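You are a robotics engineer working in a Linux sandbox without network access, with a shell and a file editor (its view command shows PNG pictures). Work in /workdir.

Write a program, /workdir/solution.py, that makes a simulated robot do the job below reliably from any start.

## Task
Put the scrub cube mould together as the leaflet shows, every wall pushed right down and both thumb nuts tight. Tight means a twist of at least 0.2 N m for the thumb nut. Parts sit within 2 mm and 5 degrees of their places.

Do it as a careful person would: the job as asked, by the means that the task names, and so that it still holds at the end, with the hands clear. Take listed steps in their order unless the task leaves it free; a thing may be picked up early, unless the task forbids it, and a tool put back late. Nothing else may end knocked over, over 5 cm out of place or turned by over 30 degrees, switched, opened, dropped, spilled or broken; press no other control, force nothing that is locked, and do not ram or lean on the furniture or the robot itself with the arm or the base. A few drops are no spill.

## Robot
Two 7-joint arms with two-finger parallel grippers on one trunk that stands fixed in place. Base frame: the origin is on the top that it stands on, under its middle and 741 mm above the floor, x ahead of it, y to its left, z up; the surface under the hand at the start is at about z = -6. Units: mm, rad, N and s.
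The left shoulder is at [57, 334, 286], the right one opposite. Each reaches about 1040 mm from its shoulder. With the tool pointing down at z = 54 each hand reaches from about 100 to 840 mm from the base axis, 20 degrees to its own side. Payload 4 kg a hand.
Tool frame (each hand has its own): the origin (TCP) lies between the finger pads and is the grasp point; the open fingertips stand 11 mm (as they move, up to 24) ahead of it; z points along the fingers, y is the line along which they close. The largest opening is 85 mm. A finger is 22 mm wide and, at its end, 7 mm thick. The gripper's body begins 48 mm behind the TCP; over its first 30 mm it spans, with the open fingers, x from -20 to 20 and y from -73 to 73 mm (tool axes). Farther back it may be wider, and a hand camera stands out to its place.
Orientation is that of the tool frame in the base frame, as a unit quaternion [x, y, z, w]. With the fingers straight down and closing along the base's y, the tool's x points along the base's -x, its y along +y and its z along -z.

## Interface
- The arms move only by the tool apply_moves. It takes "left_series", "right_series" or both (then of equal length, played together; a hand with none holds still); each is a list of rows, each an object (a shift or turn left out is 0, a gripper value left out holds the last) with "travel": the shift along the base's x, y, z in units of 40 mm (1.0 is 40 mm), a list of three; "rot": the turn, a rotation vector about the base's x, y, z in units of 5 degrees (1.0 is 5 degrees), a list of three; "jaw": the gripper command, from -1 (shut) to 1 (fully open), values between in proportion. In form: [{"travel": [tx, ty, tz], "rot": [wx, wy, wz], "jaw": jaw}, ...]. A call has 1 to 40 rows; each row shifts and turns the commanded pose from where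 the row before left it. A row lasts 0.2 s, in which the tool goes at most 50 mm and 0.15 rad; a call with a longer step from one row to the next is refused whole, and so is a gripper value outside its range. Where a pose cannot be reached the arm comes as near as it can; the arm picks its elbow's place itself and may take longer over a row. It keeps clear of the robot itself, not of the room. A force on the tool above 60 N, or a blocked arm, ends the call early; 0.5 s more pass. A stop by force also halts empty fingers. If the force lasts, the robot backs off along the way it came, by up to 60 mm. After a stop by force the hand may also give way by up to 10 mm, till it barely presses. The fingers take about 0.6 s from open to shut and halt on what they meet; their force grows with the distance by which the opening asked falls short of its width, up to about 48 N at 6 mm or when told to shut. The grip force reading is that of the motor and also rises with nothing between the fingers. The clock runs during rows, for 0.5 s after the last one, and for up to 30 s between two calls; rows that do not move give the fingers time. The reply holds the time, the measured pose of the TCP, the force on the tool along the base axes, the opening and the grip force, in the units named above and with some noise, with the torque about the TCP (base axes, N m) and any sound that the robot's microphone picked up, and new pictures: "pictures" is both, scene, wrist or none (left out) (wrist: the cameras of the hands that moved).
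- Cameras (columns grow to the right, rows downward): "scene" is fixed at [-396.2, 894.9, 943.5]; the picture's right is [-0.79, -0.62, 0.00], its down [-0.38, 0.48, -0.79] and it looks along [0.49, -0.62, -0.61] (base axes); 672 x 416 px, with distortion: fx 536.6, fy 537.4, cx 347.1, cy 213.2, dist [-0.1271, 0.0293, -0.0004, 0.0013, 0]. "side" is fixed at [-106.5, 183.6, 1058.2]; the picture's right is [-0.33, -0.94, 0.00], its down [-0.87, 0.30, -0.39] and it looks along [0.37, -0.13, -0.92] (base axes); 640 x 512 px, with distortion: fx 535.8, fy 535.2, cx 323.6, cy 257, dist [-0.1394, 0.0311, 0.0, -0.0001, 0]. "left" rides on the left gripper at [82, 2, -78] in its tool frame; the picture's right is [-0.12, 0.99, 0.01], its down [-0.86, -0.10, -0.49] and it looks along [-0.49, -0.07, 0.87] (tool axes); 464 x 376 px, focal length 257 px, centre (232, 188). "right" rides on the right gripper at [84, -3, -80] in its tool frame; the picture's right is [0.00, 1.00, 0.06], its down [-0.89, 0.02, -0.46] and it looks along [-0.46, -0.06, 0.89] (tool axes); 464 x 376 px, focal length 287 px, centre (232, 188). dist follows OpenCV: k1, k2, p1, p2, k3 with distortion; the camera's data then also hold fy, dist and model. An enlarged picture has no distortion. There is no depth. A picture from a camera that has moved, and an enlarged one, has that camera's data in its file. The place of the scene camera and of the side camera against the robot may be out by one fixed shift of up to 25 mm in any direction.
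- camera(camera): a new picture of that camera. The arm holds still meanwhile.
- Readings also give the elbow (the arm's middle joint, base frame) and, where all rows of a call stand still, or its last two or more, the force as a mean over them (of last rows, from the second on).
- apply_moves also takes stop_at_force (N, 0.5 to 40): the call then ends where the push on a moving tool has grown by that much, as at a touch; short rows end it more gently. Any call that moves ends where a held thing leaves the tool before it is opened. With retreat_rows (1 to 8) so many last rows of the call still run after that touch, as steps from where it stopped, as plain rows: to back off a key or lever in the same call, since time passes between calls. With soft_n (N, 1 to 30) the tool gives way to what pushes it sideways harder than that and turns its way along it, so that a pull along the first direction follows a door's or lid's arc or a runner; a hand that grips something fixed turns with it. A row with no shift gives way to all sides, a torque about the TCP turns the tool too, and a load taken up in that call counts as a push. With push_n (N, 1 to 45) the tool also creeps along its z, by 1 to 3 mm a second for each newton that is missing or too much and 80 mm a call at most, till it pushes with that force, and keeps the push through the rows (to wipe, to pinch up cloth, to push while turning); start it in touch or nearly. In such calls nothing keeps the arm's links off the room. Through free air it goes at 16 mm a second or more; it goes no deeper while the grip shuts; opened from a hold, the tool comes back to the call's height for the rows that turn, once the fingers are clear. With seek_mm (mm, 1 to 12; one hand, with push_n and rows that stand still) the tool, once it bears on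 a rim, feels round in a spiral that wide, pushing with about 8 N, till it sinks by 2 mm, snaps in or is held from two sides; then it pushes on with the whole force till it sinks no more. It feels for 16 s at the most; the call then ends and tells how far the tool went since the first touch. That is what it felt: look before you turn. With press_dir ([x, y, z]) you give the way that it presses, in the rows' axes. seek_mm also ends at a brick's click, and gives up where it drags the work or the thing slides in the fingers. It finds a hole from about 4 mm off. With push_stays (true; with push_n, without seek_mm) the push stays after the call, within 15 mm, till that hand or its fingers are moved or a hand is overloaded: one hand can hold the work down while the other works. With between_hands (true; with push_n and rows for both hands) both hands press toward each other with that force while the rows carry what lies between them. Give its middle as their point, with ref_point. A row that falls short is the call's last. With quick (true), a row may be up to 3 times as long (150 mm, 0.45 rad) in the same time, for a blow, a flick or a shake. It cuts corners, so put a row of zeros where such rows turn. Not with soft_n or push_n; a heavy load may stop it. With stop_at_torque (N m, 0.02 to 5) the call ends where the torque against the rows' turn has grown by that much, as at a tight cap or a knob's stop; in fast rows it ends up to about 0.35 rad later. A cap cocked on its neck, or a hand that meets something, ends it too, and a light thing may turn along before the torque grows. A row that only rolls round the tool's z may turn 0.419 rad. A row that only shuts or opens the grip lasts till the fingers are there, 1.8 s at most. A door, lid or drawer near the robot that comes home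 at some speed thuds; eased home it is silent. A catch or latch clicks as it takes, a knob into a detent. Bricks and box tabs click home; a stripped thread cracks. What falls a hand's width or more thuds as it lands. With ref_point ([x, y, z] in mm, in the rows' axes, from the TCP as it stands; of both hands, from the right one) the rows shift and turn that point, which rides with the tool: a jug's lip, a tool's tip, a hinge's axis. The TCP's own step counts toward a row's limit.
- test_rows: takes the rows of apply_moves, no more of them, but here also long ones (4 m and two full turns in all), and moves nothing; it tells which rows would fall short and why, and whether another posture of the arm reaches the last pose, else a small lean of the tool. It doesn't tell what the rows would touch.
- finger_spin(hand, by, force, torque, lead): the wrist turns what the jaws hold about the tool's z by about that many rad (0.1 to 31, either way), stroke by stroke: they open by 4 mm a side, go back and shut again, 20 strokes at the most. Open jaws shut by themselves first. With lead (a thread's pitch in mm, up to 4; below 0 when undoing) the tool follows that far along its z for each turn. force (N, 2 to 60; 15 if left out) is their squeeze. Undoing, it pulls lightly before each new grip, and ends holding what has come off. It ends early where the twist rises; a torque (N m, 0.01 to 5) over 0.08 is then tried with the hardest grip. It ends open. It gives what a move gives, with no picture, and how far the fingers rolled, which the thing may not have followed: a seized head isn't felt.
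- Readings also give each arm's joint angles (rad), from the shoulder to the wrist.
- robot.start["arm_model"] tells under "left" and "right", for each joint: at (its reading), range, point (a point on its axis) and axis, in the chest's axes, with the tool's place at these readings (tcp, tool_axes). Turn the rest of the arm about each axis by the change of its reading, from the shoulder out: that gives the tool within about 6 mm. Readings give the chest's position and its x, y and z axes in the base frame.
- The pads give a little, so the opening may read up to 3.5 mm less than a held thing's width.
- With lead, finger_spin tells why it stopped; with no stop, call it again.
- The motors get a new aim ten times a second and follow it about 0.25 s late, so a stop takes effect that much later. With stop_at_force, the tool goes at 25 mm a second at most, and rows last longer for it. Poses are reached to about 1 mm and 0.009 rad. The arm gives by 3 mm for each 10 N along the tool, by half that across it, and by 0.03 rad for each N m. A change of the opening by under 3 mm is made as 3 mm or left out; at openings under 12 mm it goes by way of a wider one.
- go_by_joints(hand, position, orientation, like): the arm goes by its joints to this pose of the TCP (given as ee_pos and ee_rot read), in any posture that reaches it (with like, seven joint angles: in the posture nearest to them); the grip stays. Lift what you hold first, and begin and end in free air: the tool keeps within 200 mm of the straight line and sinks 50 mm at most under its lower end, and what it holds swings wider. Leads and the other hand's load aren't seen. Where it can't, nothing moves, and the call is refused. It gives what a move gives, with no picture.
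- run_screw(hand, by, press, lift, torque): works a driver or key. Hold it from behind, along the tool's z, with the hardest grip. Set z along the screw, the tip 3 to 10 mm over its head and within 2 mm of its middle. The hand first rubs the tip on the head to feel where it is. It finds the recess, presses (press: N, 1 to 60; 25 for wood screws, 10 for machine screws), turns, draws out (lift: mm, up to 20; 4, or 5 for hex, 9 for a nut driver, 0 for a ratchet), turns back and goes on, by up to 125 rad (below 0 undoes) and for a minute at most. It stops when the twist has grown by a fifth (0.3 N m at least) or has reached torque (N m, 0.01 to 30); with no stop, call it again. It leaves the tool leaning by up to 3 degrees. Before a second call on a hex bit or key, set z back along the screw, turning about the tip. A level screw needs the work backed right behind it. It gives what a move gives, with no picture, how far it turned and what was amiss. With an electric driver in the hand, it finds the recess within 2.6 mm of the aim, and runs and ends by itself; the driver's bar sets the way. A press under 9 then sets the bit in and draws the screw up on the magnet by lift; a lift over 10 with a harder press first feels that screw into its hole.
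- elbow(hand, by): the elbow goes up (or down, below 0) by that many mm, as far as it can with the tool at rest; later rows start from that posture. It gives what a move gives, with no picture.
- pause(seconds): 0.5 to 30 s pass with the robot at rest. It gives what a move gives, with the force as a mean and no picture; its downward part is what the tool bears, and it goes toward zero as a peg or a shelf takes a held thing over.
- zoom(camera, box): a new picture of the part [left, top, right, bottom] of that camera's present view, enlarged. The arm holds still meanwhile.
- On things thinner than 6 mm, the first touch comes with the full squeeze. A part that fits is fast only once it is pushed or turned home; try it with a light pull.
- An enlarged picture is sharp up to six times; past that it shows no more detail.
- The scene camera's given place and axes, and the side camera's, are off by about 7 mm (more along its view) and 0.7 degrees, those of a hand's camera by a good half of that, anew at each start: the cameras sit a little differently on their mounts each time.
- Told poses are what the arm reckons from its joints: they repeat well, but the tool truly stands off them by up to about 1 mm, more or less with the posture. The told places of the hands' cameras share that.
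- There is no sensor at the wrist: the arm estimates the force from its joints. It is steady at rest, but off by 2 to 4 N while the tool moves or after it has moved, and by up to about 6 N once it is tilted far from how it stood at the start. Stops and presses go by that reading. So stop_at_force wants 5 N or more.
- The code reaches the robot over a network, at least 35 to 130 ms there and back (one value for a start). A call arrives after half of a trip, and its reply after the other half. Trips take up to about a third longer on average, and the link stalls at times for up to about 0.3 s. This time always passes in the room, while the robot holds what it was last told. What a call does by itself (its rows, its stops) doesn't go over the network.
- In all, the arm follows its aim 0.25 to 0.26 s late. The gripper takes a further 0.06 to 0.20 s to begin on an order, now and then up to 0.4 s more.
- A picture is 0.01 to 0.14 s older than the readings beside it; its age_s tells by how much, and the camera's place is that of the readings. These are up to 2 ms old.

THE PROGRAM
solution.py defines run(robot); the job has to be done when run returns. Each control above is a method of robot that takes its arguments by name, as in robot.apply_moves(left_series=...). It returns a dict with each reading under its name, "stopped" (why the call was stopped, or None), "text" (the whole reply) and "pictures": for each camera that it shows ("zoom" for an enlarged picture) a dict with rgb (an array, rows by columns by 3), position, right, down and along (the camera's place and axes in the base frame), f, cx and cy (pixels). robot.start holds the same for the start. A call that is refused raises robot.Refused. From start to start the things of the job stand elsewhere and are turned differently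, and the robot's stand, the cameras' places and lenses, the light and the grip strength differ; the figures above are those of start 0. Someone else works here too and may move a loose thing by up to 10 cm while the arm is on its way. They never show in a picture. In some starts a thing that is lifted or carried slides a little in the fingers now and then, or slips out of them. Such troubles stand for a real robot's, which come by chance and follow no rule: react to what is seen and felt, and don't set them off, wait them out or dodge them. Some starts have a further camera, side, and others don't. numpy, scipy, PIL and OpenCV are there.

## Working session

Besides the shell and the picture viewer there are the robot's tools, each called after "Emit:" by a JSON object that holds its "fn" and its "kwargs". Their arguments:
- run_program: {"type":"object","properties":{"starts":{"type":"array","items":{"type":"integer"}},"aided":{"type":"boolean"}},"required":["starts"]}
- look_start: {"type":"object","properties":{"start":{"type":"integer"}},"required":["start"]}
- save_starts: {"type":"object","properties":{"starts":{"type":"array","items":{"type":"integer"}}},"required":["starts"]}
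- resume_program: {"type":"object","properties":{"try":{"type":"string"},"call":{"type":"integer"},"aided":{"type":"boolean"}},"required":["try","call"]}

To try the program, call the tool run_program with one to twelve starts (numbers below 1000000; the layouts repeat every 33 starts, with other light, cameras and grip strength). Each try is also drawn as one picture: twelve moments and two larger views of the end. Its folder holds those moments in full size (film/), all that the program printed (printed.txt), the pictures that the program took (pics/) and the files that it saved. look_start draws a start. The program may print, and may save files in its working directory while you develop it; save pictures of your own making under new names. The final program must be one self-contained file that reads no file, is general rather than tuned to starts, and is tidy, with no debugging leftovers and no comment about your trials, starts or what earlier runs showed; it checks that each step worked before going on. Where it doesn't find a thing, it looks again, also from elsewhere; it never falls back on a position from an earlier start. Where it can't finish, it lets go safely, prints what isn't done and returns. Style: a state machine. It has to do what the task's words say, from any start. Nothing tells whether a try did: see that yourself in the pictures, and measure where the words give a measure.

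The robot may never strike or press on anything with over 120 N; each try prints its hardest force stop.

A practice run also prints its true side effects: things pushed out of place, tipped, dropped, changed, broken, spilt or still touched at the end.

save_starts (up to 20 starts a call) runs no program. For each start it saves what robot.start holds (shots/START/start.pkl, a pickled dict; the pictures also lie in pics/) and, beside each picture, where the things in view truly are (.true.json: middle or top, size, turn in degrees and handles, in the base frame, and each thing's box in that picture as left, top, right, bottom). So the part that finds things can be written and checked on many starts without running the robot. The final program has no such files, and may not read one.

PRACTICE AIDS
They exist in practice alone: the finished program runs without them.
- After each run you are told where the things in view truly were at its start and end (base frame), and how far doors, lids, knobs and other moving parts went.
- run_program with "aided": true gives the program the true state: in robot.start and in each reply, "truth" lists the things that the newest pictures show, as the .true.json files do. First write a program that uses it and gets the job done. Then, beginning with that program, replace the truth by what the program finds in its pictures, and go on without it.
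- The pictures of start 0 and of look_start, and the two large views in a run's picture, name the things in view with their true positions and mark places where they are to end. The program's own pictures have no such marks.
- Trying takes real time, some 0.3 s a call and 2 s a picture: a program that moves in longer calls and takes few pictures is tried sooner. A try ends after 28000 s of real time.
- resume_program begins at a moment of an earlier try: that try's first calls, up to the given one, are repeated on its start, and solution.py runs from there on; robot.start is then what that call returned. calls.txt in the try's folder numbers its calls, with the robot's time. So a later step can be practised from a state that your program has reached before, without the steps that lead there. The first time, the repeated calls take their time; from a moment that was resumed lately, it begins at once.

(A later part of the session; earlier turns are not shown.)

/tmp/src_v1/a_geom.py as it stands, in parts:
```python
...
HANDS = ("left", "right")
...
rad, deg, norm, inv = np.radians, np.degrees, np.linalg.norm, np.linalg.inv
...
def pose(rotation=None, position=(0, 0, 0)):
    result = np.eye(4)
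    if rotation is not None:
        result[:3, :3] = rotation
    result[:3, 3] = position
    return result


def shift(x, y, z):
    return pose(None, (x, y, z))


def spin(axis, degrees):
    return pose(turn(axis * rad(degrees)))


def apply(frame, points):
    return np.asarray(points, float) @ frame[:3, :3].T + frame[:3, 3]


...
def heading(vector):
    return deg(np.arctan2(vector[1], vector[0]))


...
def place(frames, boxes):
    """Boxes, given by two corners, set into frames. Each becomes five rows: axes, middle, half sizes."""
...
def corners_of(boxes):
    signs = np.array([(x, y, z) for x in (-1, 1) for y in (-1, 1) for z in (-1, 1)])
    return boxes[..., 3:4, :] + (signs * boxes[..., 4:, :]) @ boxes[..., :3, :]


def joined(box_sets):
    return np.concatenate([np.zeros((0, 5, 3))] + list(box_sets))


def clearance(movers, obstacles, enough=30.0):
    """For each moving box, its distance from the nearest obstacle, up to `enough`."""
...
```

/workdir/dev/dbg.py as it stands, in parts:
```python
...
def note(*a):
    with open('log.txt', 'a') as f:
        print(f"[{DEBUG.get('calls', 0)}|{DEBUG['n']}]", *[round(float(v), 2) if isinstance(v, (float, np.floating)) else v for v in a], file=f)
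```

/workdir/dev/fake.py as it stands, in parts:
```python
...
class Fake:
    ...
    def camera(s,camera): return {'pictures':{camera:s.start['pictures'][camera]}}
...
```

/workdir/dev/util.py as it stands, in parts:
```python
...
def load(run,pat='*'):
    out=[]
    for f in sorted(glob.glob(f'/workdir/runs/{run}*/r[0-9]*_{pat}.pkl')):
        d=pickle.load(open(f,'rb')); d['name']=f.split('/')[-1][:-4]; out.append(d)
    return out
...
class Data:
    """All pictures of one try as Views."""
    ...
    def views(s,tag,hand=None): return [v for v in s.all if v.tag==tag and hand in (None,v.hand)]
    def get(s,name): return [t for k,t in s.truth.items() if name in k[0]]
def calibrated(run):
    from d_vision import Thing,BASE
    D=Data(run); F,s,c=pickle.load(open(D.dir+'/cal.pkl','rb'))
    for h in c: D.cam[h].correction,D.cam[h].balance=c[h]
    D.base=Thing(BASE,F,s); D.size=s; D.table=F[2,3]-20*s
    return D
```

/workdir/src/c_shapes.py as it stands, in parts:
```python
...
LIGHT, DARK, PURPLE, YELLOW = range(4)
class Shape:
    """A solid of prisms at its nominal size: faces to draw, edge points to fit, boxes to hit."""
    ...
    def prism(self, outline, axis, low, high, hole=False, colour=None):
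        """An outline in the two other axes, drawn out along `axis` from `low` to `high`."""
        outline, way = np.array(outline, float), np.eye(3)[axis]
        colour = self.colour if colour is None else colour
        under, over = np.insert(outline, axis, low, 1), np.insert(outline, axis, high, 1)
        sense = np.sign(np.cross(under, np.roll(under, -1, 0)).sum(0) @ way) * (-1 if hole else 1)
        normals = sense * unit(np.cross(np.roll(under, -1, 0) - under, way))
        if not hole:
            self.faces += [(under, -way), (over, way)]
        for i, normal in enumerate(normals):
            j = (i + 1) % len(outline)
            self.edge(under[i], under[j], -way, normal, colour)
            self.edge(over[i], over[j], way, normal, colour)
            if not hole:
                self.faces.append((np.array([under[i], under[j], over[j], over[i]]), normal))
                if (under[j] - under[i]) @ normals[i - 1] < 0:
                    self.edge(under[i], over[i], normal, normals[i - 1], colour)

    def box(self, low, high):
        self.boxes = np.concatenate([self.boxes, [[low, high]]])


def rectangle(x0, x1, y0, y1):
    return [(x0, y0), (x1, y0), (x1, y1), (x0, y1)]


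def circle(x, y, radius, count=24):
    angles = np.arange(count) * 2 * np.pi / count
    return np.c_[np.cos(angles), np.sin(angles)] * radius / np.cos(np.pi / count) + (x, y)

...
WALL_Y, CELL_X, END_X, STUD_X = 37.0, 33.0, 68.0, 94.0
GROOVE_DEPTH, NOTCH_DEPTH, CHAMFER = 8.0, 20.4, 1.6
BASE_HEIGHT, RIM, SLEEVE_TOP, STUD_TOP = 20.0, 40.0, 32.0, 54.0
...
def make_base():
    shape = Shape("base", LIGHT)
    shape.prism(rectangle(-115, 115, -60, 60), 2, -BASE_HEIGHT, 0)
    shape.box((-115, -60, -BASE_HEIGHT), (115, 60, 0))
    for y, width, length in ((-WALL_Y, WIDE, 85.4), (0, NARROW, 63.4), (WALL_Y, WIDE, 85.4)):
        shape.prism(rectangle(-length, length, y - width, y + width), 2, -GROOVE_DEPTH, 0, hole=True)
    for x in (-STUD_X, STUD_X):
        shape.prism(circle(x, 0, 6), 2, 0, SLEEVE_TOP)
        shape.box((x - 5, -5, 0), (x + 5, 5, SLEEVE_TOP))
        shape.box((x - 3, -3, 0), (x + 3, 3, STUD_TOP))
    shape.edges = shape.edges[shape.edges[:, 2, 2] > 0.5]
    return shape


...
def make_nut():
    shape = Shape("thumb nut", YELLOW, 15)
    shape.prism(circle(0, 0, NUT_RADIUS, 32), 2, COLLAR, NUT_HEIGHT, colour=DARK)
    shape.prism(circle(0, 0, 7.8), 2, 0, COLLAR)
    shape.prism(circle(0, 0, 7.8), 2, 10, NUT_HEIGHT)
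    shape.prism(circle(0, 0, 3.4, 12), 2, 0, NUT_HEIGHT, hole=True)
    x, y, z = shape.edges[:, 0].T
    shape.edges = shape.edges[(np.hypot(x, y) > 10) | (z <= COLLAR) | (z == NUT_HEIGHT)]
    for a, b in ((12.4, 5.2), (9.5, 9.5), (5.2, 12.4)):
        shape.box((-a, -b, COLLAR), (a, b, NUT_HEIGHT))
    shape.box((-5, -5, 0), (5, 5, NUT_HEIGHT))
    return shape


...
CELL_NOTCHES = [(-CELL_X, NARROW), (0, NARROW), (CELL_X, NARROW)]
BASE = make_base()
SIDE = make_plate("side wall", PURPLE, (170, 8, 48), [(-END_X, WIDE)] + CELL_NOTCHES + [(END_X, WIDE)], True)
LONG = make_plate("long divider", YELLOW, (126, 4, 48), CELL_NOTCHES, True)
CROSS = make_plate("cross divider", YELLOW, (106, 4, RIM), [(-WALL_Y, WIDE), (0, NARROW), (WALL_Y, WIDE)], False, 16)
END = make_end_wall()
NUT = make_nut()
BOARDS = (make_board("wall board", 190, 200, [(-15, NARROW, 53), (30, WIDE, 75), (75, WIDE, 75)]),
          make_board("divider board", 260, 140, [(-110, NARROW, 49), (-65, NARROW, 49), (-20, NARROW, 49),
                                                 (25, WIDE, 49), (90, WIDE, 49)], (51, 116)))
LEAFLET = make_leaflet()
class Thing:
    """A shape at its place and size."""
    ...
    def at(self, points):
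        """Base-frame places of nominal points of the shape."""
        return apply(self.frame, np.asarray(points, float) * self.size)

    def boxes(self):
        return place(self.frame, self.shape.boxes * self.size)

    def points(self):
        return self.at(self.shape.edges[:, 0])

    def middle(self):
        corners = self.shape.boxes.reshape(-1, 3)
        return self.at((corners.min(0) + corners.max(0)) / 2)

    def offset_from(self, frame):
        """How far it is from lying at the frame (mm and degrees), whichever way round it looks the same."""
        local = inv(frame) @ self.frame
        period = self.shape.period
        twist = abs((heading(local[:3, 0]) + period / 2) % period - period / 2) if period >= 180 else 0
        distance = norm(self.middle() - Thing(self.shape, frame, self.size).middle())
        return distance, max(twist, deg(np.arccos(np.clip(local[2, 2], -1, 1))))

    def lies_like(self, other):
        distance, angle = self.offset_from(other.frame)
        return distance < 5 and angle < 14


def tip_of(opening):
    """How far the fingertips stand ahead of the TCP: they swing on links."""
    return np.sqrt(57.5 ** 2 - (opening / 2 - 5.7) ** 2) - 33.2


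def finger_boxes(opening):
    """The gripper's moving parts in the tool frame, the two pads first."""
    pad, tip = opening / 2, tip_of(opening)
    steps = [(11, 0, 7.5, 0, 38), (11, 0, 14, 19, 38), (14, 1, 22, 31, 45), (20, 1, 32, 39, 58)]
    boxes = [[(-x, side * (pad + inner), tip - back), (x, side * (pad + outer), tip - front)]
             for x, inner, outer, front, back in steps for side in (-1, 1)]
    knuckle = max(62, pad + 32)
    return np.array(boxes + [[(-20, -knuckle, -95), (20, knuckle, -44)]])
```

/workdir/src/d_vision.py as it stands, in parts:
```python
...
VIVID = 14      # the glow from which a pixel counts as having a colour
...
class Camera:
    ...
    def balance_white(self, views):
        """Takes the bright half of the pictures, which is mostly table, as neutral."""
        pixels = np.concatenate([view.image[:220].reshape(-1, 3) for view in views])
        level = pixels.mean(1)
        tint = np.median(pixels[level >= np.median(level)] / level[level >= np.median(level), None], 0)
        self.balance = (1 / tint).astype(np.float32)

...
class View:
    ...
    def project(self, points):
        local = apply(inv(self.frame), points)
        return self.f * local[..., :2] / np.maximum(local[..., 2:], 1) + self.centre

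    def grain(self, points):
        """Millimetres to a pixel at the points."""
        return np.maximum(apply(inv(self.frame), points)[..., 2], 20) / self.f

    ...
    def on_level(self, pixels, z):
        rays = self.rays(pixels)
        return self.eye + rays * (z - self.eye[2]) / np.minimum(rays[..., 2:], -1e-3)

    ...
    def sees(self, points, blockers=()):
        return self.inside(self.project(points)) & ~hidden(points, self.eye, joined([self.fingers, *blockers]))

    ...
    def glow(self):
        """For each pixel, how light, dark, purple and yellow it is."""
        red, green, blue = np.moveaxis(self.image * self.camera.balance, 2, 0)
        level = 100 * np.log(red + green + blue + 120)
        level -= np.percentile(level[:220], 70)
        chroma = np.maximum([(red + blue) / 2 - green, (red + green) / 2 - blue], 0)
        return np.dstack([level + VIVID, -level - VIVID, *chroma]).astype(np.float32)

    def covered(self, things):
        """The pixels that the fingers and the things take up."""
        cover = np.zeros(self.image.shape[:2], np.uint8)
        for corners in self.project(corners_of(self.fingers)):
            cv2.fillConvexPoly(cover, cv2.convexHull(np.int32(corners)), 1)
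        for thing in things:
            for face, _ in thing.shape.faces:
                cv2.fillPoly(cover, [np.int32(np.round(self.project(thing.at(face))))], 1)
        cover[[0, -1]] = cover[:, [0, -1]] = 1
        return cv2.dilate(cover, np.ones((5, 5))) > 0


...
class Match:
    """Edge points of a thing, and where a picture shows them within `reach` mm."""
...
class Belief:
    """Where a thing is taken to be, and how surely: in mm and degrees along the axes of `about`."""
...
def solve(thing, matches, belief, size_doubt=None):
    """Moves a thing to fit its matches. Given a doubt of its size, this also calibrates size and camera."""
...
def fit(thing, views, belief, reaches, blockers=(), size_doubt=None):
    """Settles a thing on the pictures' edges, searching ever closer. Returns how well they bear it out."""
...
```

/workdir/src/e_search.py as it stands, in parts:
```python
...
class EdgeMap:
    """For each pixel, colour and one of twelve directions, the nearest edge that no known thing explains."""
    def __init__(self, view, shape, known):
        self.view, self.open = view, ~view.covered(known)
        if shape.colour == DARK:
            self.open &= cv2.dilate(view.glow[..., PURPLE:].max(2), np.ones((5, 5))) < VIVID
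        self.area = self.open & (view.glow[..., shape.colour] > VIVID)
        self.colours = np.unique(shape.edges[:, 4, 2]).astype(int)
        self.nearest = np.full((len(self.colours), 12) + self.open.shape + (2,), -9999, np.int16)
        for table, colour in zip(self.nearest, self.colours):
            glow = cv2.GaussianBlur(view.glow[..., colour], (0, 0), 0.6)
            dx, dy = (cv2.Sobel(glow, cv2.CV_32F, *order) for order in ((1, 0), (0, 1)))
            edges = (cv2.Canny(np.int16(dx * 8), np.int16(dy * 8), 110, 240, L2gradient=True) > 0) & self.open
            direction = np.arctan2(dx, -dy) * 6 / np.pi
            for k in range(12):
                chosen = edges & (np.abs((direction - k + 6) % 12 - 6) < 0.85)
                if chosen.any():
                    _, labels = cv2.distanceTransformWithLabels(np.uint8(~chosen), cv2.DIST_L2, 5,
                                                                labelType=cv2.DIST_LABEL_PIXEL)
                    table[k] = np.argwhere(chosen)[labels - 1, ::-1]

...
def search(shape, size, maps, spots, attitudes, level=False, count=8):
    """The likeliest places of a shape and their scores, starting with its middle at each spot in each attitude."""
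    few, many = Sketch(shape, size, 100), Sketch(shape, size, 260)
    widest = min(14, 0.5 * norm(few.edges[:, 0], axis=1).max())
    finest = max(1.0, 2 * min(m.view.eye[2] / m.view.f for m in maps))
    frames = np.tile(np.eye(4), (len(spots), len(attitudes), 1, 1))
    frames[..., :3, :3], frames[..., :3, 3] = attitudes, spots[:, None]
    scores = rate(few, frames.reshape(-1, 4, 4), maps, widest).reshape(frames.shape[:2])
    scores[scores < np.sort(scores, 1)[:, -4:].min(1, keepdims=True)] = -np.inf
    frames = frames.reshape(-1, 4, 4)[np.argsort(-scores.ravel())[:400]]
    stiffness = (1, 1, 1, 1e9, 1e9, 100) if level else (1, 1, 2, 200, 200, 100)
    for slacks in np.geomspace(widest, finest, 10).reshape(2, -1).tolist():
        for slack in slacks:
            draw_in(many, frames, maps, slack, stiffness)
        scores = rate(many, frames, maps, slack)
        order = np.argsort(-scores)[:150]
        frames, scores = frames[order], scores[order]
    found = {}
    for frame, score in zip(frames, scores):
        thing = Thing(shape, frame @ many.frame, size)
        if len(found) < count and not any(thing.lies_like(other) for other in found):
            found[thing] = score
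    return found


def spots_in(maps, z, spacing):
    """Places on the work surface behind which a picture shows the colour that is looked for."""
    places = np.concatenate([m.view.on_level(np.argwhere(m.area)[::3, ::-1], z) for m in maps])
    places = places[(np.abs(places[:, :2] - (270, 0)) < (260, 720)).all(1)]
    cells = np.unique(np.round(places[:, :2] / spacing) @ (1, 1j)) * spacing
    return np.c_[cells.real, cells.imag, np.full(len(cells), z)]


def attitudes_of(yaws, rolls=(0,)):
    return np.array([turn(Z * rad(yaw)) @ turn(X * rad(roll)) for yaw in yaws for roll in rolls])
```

View /tmp/m.png

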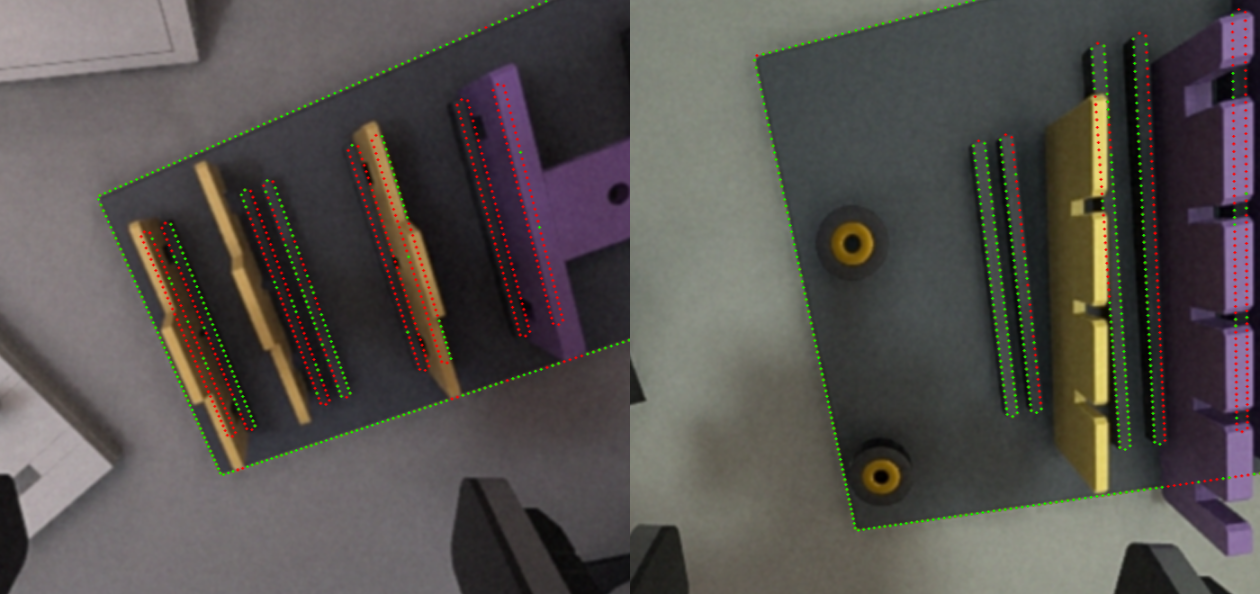

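```bash
cd /workdir && sed -n 28,66p dev/x2.py | cut -c1-220; ls runs/006_start0 | grep -v pkl; grep -n -i -B2 -A1 "spin\|twist" runs/006_start0/printed.txt | cut -c1-420 | tail -14; python - <<'EOF'
import pickle
s=pickle.load(open('/workdir/shots/0/start.pkl','rb')); print(s['arm_model']['left']['range'])
EOF
```

```text
        b.last=robot.apply_moves(left_series=[{'travel':[v/40 for v in d]}]); watch(d,3)
    cam.balance_white(V); s=base.size; placed=[]
    def do(shape,frame,grip,seat,opening,name):
        t=Thing(shape,frame,s); G=frame@grip
        J(moved(G,[0,0,70])@spin(Z,25)); v1=view(t.points(),name); J(moved(G,[0,0,50])); v2=view(t.points(),name)
        sup=fit(t,[v1,v2],Belief(t,[5,5,2],[.5,.5,5]),[3,2,1,1]); pr(name,'sup',sup,t.frame[:3,3]-frame[:3,3])
        if sup<.4: return
        G=t.frame@grip; jaw(opening); b.go(h,G,step=15); jaw(0); st('grip')
        g=inv(b.T(h))@t.frame; b.go(h,moved(b.T(h),[0,0,110]),step=20); st('lift')
        goal=lambda: base.frame@seat
        J(moved(goal()@inv(g),[0,0,110])); hov={SIDE:8,LONG:8,CROSS:40,END:40,NUT:14}[shape]*s+3
        b.go(h,moved(goal()@inv(g),[0,0,hov]),step=20)
        for k in range(2):
            T=b.T(h); t.frame=T@g; v=view(np.r_[t.points(),base.points()] if shape is not NUT else t.at(np.array([[-30,-30,0],[30,30,0],[30,-30,0],[-30,30,0]])),name+'hover')
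            bl=[p.boxes() for p in placed]
            sb=fit(base,[v],Belief(base,[2,2,1],[.1,.1,1]),[2,1,1],bl+[t.boxes()])
            sp=fit(t,[v],Belief(t,[2,1,2],[.15,2,1],T),[2,1,1])
            g2=inv(T)@t.frame; e=inv(goal())@t.frame
            pr('  hover',round(sb,2),round(sp,2),'dg',(g2@inv(g))[:3,3],deg(turn_of((g2@inv(g))[:3,:3])),'err',e[:3,3],deg(turn_of(e[:3,:3])),'base',base.frame[:3,3]); g=g2
            if k<1: b.go(h,moved(goal()@inv(g),[0,0,hov]))
        want=goal()@inv(g); st(' before')
        b.go(h,moved(b.T(h),[0,0,-hov-3]),step=2,stop_at_force=10); st(' down'); pr('  off',b.T(h)[:3,3]-want[:3,3])
        b.last=robot.apply_moves(left_series=[{'travel':[0,0,0]}]*6,push_n=25 if shape is not NUT else 5); st(' push'); pr('  off',b.T(h)[:3,3]-want[:3,3])
        if shape is NUT:
            for k in range(5):
                b.last=robot.finger_spin(hand=h,by=31,force=15,torque=0.3,lead=1.0); st(' spin')
                if b.last['stopped'] or 'twist' in b.last['text']: break
        jaw(opening); b.go(h,moved(b.T(h),[0,0,90]),step=20); jaw(85)
        t.frame=goal(); v=view(np.r_[t.points(),base.points()],name+'done')
        sb=fit(base,[v],Belief(base,[2,2,1],[.1,.1,1]),[2,1,1],bl+[t.boxes()]);sp=fit(t,[v],Belief(t,[2,2,5],[1,5,2]),[3,2,1,1],bl+[base.boxes()]); e=inv(goal())@t.frame
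        pr('  done',round(sb,2),round(sp,2),e[:3,3],deg(turn_of(e[:3,:3])),'base',base.frame[:3,3]); placed.append(t)
    def top(z,yaw=0,y=0): return tool_down([0,y,z],yaw)
    do(SIDE,shift(410.5,424.7,1)@spin(Z,87.2),top(48*s+4),shift(0,37*s,-8*s),20,'s1')
    do(SIDE,shift(368,427,1)@spin(Z,87.2),top(48*s+4),shift(0,-37*s,-8*s),20,'s2')
    do(LONG,shift(314.4,427.2,1)@spin(Z,84.9),top(48*s+4),shift(0,0,-8*s),16,'l')
    do(CROSS,shift(230.2,-134.1,1)@spin(Z,168.4),top(56*s+11),spin(Z,90),16,'c1')
    do(END,shift(215.2,-243.3,1)@spin(Z,173.1),top(40*s+10,-90,24*s),shift(-68*s,0,0)@spin(Z,90),44,'e1')
    J(tool_down([300,0,150],90))
    do(NUT,shift(280,458,1)@spin(Z,162),top(16*s+11),shift(-94*s,0,40*s)@spin(Z,90),40,'n1')
calls.txt
film
film.png
pics
printed.txt
solution.py
74- push t 307.2 [182.7 -44.8  85.7] [-0.5, -0.9, 5.9] [0.27, 0.08, -0.04] 24.8 48.5 []
75-  off [-0.9  -0.13  9.51]
76: spin t 371.5 [181.7 -45.4  79.5] [-1.7, -1.1, 3.0] [0.02, -0.14, 0.04] 36.5 0.0 ['fingers rolled: 17.279', 'strokes: 6']
77: spin t 443.5 [181.7 -45.7  77. ] [-0.8, -2.6, 1.8] [0.38, -0.09, -0.03] 37.1 0.0 ['fingers rolled: 15.708', 'strokes: 6']
78: spin t 492.4 [180.5 -44.9  76.8] [-2.9, -1.3, 2.7] [0.23, -0.35, 0.04] 36.5 0.2 ['fingers rolled: 6.51', 'strokes: 5', 'stopped: the twist at the wrist rose to the torque asked for']
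79-  done 0.78 0.38 [-0.49 -2.74  0.06] [ 3.26 -9.72  0.51] base [206.23  37.18  12.13]
[[-3.05433, 3.05433], [-2.19911, 2.19911], [-3.05433, 3.05433], [0.03491, 2.53073], [-3.05433, 3.05433], [-2.04204, 2.04204], [-3.05433, 3.05433]]
```

```bash
cd /workdir && python - <<'EOF'
p='src/c_shapes.py'; s=open(p).read()
s=s.replace("""            self.faces += [(under, -way), (over, way)]""","""            self.faces += [under, over]""")
s=s.replace("self.faces.append((np.array([under[i], under[j], over[j], over[i]]), normal))","self.faces.append(np.array([under[i], under[j], over[j], over[i]]))")
s=s.replace('''        self.boxes = np.concatenate([self.boxes, [[low, high]]])
''','''        self.boxes = np.concatenate([self.boxes, [[low, high]]])

    def absorb(self, other, frame):
        """Makes another shape, set square into this one, a part of it."""
        edges = other.edges.copy()
        edges[:, 0], edges[:, 1:4] = apply(frame, edges[:, 0]), edges[:, 1:4] @ frame[:3, :3].T
        self.edges = np.concatenate([self.edges, edges])
        self.faces += [apply(frame, face) for face in other.faces]
        self.boxes = np.concatenate([self.boxes, np.sort(apply(frame, other.boxes), 1)])
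''')
s=s.replace('Shape("thumb nut", YELLOW, 15)','Shape("thumb nut", YELLOW, 30)').replace("BASE = make_base()\n","").replace('Shape("base", LIGHT)','Shape("mould", LIGHT, 360)')
s=s.replace('''    def lies_like(self, other):
        distance, angle = self.offset_from(other.frame)
        return distance < 5 and angle < 14
''','''    def lies_like(self, other):
        distance, angle = self.offset_from(other.frame)
        return distance < 5 and angle < 14

    def overlaps(self, others):
        return clearance(self.boxes(), boxes_of(others), 0).min() < -1.5


def boxes_of(things, but=None):
    return joined(thing.boxes() for thing in things if thing is not but)


class Seat:
    """Where a part belongs on the base, and from what height above that it can touch the mould."""

    def __init__(self, shape, position, yaw, entry):
        self.shape, self.local, self.entry = shape, shift(*position) @ spin(Z, yaw), entry

    def frames(self, mould):
        """The part's frames there, one for each way round that fits."""
        frame = mould.frame @ pose(self.local[:3, :3], self.local[:3, 3] * mould.size)
        return np.array([frame @ spin(Z, twist) for twist in range(0, 360, self.shape.period)])


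# The steps of the leaflet, in their order.
SEATS = ([Seat(SIDE, (0, y, -GROOVE_DEPTH), 0, GROOVE_DEPTH) for y in (-WALL_Y, WALL_Y)]
         + [Seat(LONG, (0, 0, -GROOVE_DEPTH), 0, GROOVE_DEPTH)]
         + [Seat(CROSS, (x, 0, 0), 90, RIM) for x in (0, -CELL_X, CELL_X)]
         + [Seat(END, (side * END_X, 0, 0), -90 * side, RIM) for side in (-1, 1)]
         + [Seat(NUT, (x, 0, RIM), 0, STUD_TOP - RIM) for x in (-STUD_X, STUD_X)])
''')
s=s.replace('''    def middle(self):
        corners = self.shape.boxes.reshape(-1, 3)
        return self.at((corners.min(0) + corners.max(0)) / 2)
''','''    def corners(self, margin=0.0):
        """The corners of a box round it all."""
        ends = self.shape.boxes.reshape(-1, 3) * self.size
        return corners_of(place(self.frame, [[ends.min(0) - margin, ends.max(0) + margin]]))[0]

    def middle(self):
        return self.corners().mean(0)
''')
open(p,'w').write(s)
p='src/d_vision.py'; s=open(p).read()
s=s.replace("for face, _ in thing.shape.faces","for face in thing.shape.faces")
open(p,'w').write(s)
p='src/e_search.py'; s=open(p).read()
a=s.index("def spots_in"); b=s.index("def attitudes_of")
s=s[:a]+'''def spots_in(maps, heights, spacing):
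    """Places over the work surface near which every picture that has them in view shows the colour looked for."""
    spots = []
    for z in heights:
        places = np.concatenate([m.view.on_level(np.argwhere(m.area)[::3, ::-1], z) for m in maps])
        places = places[(np.abs(places[:, :2] - (300, 0)) < (290, 720)).all(1)]
        cells = np.unique(np.round(places[:, :2] / spacing) @ (1, 1j)) * spacing
        spots.append(np.c_[cells.real, cells.imag, np.full(len(cells), z)])
    spots = np.concatenate(spots)
    for m in maps:
        away = cv2.distanceTransform(np.uint8(m.open & ~m.area), cv2.DIST_L2, 3)
        column, row = np.clip(m.view.project(spots), 0, m.view.camera.extent - 1).astype(int).T
        spots = spots[away[row, column] * m.view.grain(spots) < 1.5 * spacing]
    return spots


'''+s[b:]
s=s.replace("""        self.area = self.open & (view.glow[..., shape.colour] > VIVID)
""","""        self.area = cv2.medianBlur(np.uint8(self.open & (view.glow[..., shape.colour] > VIVID)), 3) > 0
""")
s=s.replace("""    few, many = Sketch""","""    if not len(spots):
        return {}
    few, many = Sketch""")
open(p,'w').write(s)
s=open('dev/util.py').read().replace("import Thing,BASE","import Thing,make_base").replace("Thing(BASE,","Thing(make_base(),"); open('dev/util.py','w').write(s)
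EOF
cat > src/g_scene.py <<'EOF'
from f_arms import *  # DEV


# ------------------------------------------------------------------- scene

PARTS = (SIDE, LONG, CROSS, END, NUT)
LEAFLET_LEAN = 62


class Scene:
    """What the pictures have shown of the work."""

    def __init__(self):
        self.table, self.size = -4.0, 1.0
        self.mould, self.leaflet, self.boards = None, None, []
        self.loose = []     # the parts that close pictures have shown
        self.leads = []     # parts guessed from afar, the likeliest first

    def things(self):
        return [thing for thing in [self.mould, self.leaflet] + self.boards + self.loose if thing]

    def parts(self):
        return [self.mould] + self.loose

    def find_leaflet(self, views):
        z = self.table + Thing(LEAFLET, spin(X, LEAFLET_LEAN), 1).middle()[2]
        spots = np.array([(x, y, z) for x in range(440, 780, 20) for y in range(-600, 600, 20)])
        maps = [EdgeMap(view, LEAFLET, []) for view in views]
        self.leaflet, = search(LEAFLET, 1, maps, spots, attitudes_of(range(-126, -50, 6), [LEAFLET_LEAN]), True, 1)

    def find_flat(self, shape, views, sizes, known=()):
        """The likeliest place of something that lies flat on the table, or None."""
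        maps, found = [EdgeMap(view, shape, known) for view in views], {}
        for size in sizes:
            height = np.ptp(shape.boxes[..., 2]) * size
            spots = spots_in(maps, [self.table + height / 2], 18)
            found.update(search(shape, size, maps, spots, attitudes_of(range(0, 360, 10)), True, 1))
        return max(found, key=found.get, default=None)

    def find_boards(self, views):
        boards = [self.find_flat(shape, views, [self.size], [self.leaflet] + self.parts()) for shape in BOARDS]
        self.boards = [board for board in boards if board]

    def follow(self, thing, views, reaches, blockers=()):
        """Fits something that lies flat on the table and may have slid a little."""
        thing.frame = shift(*thing.frame[:2, 3], self.table - thing.shape.boxes[..., 2].min() * thing.size) @ spin(
            Z, heading(thing.frame[:3, 0]))
        return fit(thing, views, Belief(thing, (5, 5, 0.5), (0.1, 0.1, 3)), reaches, blockers)

    def calibrate(self, views):
        """Finds the size of the bare base, the table's height and how a camera sits. False if they don't agree."""
        base, matches = self.mould, []
        spots = base.middle() + np.array([(x, y, 0) for x in range(-30, 31, 15) for y in range(-30, 31, 15)])
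        for view in views:
            seen, = search(base.shape, base.size, [EdgeMap(view, base.shape, [])], spots, base.frame[None, :3, :3], True, 1)
            fit(seen, [view], Belief(seen, 30, 2), (5, 3, 1.5))
            matches.append(Match(seen, view, 1))
            matches[-1].thing = base
        belief = Belief(base, 30, (0.3, 0.3, 10))
        solve(base, matches, belief, size_doubt=0.05)
        return fit(base, views, belief, (2, 1), size_doubt=0.05).share > 0.8

    def candidates(self, shape, views, count):
        """Places where the pictures may show a part that is not known yet, with their scores."""
        maps = [EdgeMap(view, shape, [self.leaflet] + self.parts()) for view in views]
        if shape is NUT:
            spots = spots_in(maps, self.table + np.arange(10, 80, 9), 6)
            attitudes = attitudes_of(range(0, 360, 45), range(0, 181, 45))
        else:
            spots = spots_in(maps, self.table + np.array([10, 33, 60]), 12)
            attitudes = attitudes_of(range(0, shape.period, 15), range(0, 360, 30))
        return search(shape, self.size, maps, spots, attitudes, count=count)

    def guess(self, views, shapes):
        """Notes where pictures from afar seem to show parts."""
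        scores = {}
        for shape in shapes:
            scores.update(self.candidates(shape, views, 25))
        self.leads = []
        for thing in sorted(scores, key=scores.get, reverse=True):
            if scores[thing] > 0 and not thing.overlaps([lead for lead in self.leads if lead.shape is thing.shape]):
                self.leads.append(thing)
                thing.score = scores[thing]  # DBG

    def support(self, part, views, reaches, others=()):
        blockers = boxes_of(self.things() + list(others), but=part)
        return fit(part, views, Belief(part, 4, 8), reaches, [blockers])

    def update(self, views, shapes):
        """Brings the loose parts into line with close pictures of one place."""
        for board in self.boards:
            self.follow(board, views, (5, 2, 1), [boxes_of(self.loose)])
        doubtful = []
        for part in list(self.loose):
            if sum(view.sees(part.corners()).mean() > 0.7 for view in views) >= 2:
                if self.support(part, views, (3, 2, 1)).share < 0.85:
                    self.loose.remove(part)
                    doubtful.append(part)
        while self._take_in(views, doubtful + [part for shape in shapes for part in self.candidates(shape, views, 8)]):
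            doubtful = []

    def _take_in(self, views, candidates):
        """Adds those candidates that go together and that the pictures bear out. Returns them."""
        merits, chosen = {}, []
        for part in candidates:
            support = self.support(part, views, (3, 2, 1))
            merits[part] = support.hits - 0.55 * support.tried
        for part in sorted(merits, key=merits.get, reverse=True):
            if merits[part] > 0 and part.points()[:, 2].min() > self.table - 3 and not part.overlaps(self.parts() + chosen):
                chosen.append(part)
        supports = [self.support(part, views, (2, 1), chosen) for part in chosen]
        note("take in", *[f"{p.shape.kind[:5]} {p.middle().round()} up {p.frame[2, 2]:.2f} {s.share:.2f}/{s.tried};" for p, s in zip(chosen, supports)])  # DBG
        sure = [part for part, support in zip(chosen, supports)
                if support.share > 0.75 and support.hits > 0.2 * len(part.shape.edges)]
        self.loose += sure
        return sure
EOF
cat > dev/t9.py <<'EOF'
import sys,time,builtins; sys.path.insert(0,'/workdir/dev')
from util import *
from g_scene import *
from multiprocessing import Pool
def tilt(c): return deg(np.arccos(np.clip(c.frame[2,2],-1,1)))
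def one(s):
    out=[f'== {s}']; builtins.note=lambda *a:None
    D=Data(f'009_start{s}'); S=Scene(); V=D.views('sv'); t0=time.time()
    for h in HANDS: D.cam[h].balance_white(D.views('sv',h))
    S.find_leaflet(V); S.mould=S.find_flat(make_base(),V,(.94,1,1.06),[S.leaflet]); T=D.get('mould base')[0]; o=[(S.mould.middle()-T['centre']).round()]
    for h in HANDS: o+=[S.calibrate(D.views('cal',h)),(S.mould.middle()-T['centre']).round(1),round(S.mould.size*230-T['size'][0],1)]
    S.size=S.mould.size; S.table=S.mould.frame[2,3]-20*S.size
    S.find_boards(V); o+=[round(norm(b.middle()-D.get(b.shape.kind)[0]['centre'])) for b in S.boards]; t1=time.time()
    S.guess(V,PARTS); out.append(' '.join(map(str,o))+f' t {t1-t0:.0f} {time.time()-t1:.0f}')
    def err(c): return min(norm(c.middle()-t['centre']) for t in D.get(c.shape.kind))
    out.append(' leads '+' | '.join(sh.kind[:3]+' '+' '.join(f'{err(c):.0f}' for c in [c for c in S.leads if c.shape is sh][:5]) for sh in PARTS))
    for tag in ('wb','db','e0','e1','n0','n1'):
        V=D.views(tag); t0=time.time(); old=list(S.loose)
        if V:
            S.update(V,PARTS)
            if old!=S.loose: out.append(f' {tag} {time.time()-t0:.0f}s -{len([p for p in old if p not in S.loose])} '+' '.join(f'{c.shape.kind[:3]}:{err(c):.0f}/{tilt(c):.0f}' for c in S.loose if c not in old))
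    return '\n'.join(out)+f' n={len(S.loose)}'
if __name__=='__main__':
    for o in Pool(2).imap(one,map(int,sys.argv[1:])): print(o)
EOF
export OMP_NUM_THREADS=1 OPENBLAS_NUM_THREADS=1; time python dev/t9.py 2 5 9 11 13 14 15 28
```

```text
== 2
[-2. -5. -3.] True [-0.4 -0.4 -0.6] 0.4 True [-0.6 -0.9 -0. ] 0.0 1 1 t 11 31
 leads sid 40 1 23 42 | lon 661 38 583 18 | cro 2 3 2 564 594 | end 2 3 815 921 962 | thu 2 8 28 450 439
 wb 13s -0 sid:1/0 sid:1/0 lon:1/0 thu:1/1
 db 12s -0 end:2/43 cro:1/0 cro:2/0 end:2/33 cro:2/0
 n0 3s -0 thu:0/2 n=10
== 5
[-1.  9. 10.] True [-0.9 -0.1  0.6] 0.3 True [ 0.3  0.1 -0.6] 1.1 1 3 t 10 22
 leads sid 1 1 | lon 1 | cro 2 559 1 2 | end 4 2 661 734 | thu 3 2 83 93 85
 wb 11s -0 lon:2/1 sid:2/0 sid:1/0 thu:1/2
 db 11s -0 end:1/0 cro:2/0 cro:2/0 cro:2/0
 e1 9s -0 end:1/48
 n0 3s -0 thu:1/90
 n1 3s -0  n=10
== 9
[-1. -0. -4.] True [-1.3  0.8  0.8] 0.0 True [-0.   0.6  1.1] 0.7 1 1 t 12 41
 leads sid 2 2 | lon 5 | cro 532 2 2 | end 4 3 662 669 | thu 4 3 79 82 397
 wb 13s -0 sid:1/0 lon:1/0 sid:1/1 thu:2/1 thu:2/44
 db 12s -0 end:2/0 cro:2/0 cro:2/0 cro:2/0 end:2/52 n=10
== 11
[ 5. -6.  1.] True [ 0.5 -0.3  0.1] 0.6 True [ 0.1  0.2 -0.5] 0.7 1 1 t 13 39
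 leads sid 2 1 | lon 2 555 597 510 | cro 1 1 504 10 | end 1 1 640 641 | thu 2 5 26 43 84
 wb 10s -0 lon:1/0 sid:1/0 sid:1/0 thu:1/2 thu:1/0
 db 14s -0 end:1/0 cro:1/0 cro:1/0 cro:1/0 end:0/0
 n0 3s -1 thu:1/1 n=10
== 13
[-1. -2.  4.] True [0.3 0.3 0.2] 0.4 True [ 0.  -0.1  0.2] -0.0 3 2 t 15 28
 leads sid 8 3 | lon 617 6 643 | cro 1 1 1 546 | end 1 1 717 918 757 | thu 2 2 41 476 522
 wb 12s -0 lon:1/0 sid:1/0 sid:0/0 thu:1/1 thu:1/1
 db 13s -0 end:1/43 cro:1/0 cro:1/0 cro:1/0
 e1 11s -0 end:1/43 n=10
== 14
[-3.  3. -2.] True [0.6 0.  0.7] -0.6 True [-0.6 -0.3  0.2] 0.6 2 2 t 14 20
 leads sid 2 1 | lon 3 566 | cro 2 3 524 3 | end 4 2 627 636 | thu 2 2 64 66 19
 wb 12s -0 sid:1/0 lon:1/0 sid:1/0 thu:0/1 thu:1/1
 db 15s -0 end:2/0 cro:2/0 cro:2/0 cro:2/1
 e1 10s -0 end:1/90
 n0 3s -1 thu:0/1 n=10
== 15
[ 2. -3.  1.] True [ 0.1 -0.1  0.3] -0.1 True [-0.2 -0.2  0.3] -0.4 1 1 t 15 25
 leads sid 1 2 | lon 1 | cro 548 | end 2 2 955 696 928 | thu 1 3 76 97 80
 wb 17s -0 sid:0/0 lon:1/1 thu:1/1 thu:1/1 sid:0/0
 db 12s -0 end:1/0 cro:1/0 end:1/0 cro:1/0 cro:1/0 n=10
== 28
[-5. -1.  7.] True [-0.3 -0.6  0.6] 1.1 True [-0.6 -1.   0.1] -0.2 1 1 t 14 22
 leads sid 2 3 | lon 1 | cro 519 2 1 2 | end 1 1 659 576 | thu 1 2 98 106 96
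 wb 10s -0 sid:1/0 lon:0/0 sid:1/0 thu:1/1 thu:1/1
 db 12s -0 end:0/52 cro:1/0 cro:1/0 cro:1/0 end:1/33 n=10
real	5m14.980s
user	10m16.699s
sys	0m2.219s
```

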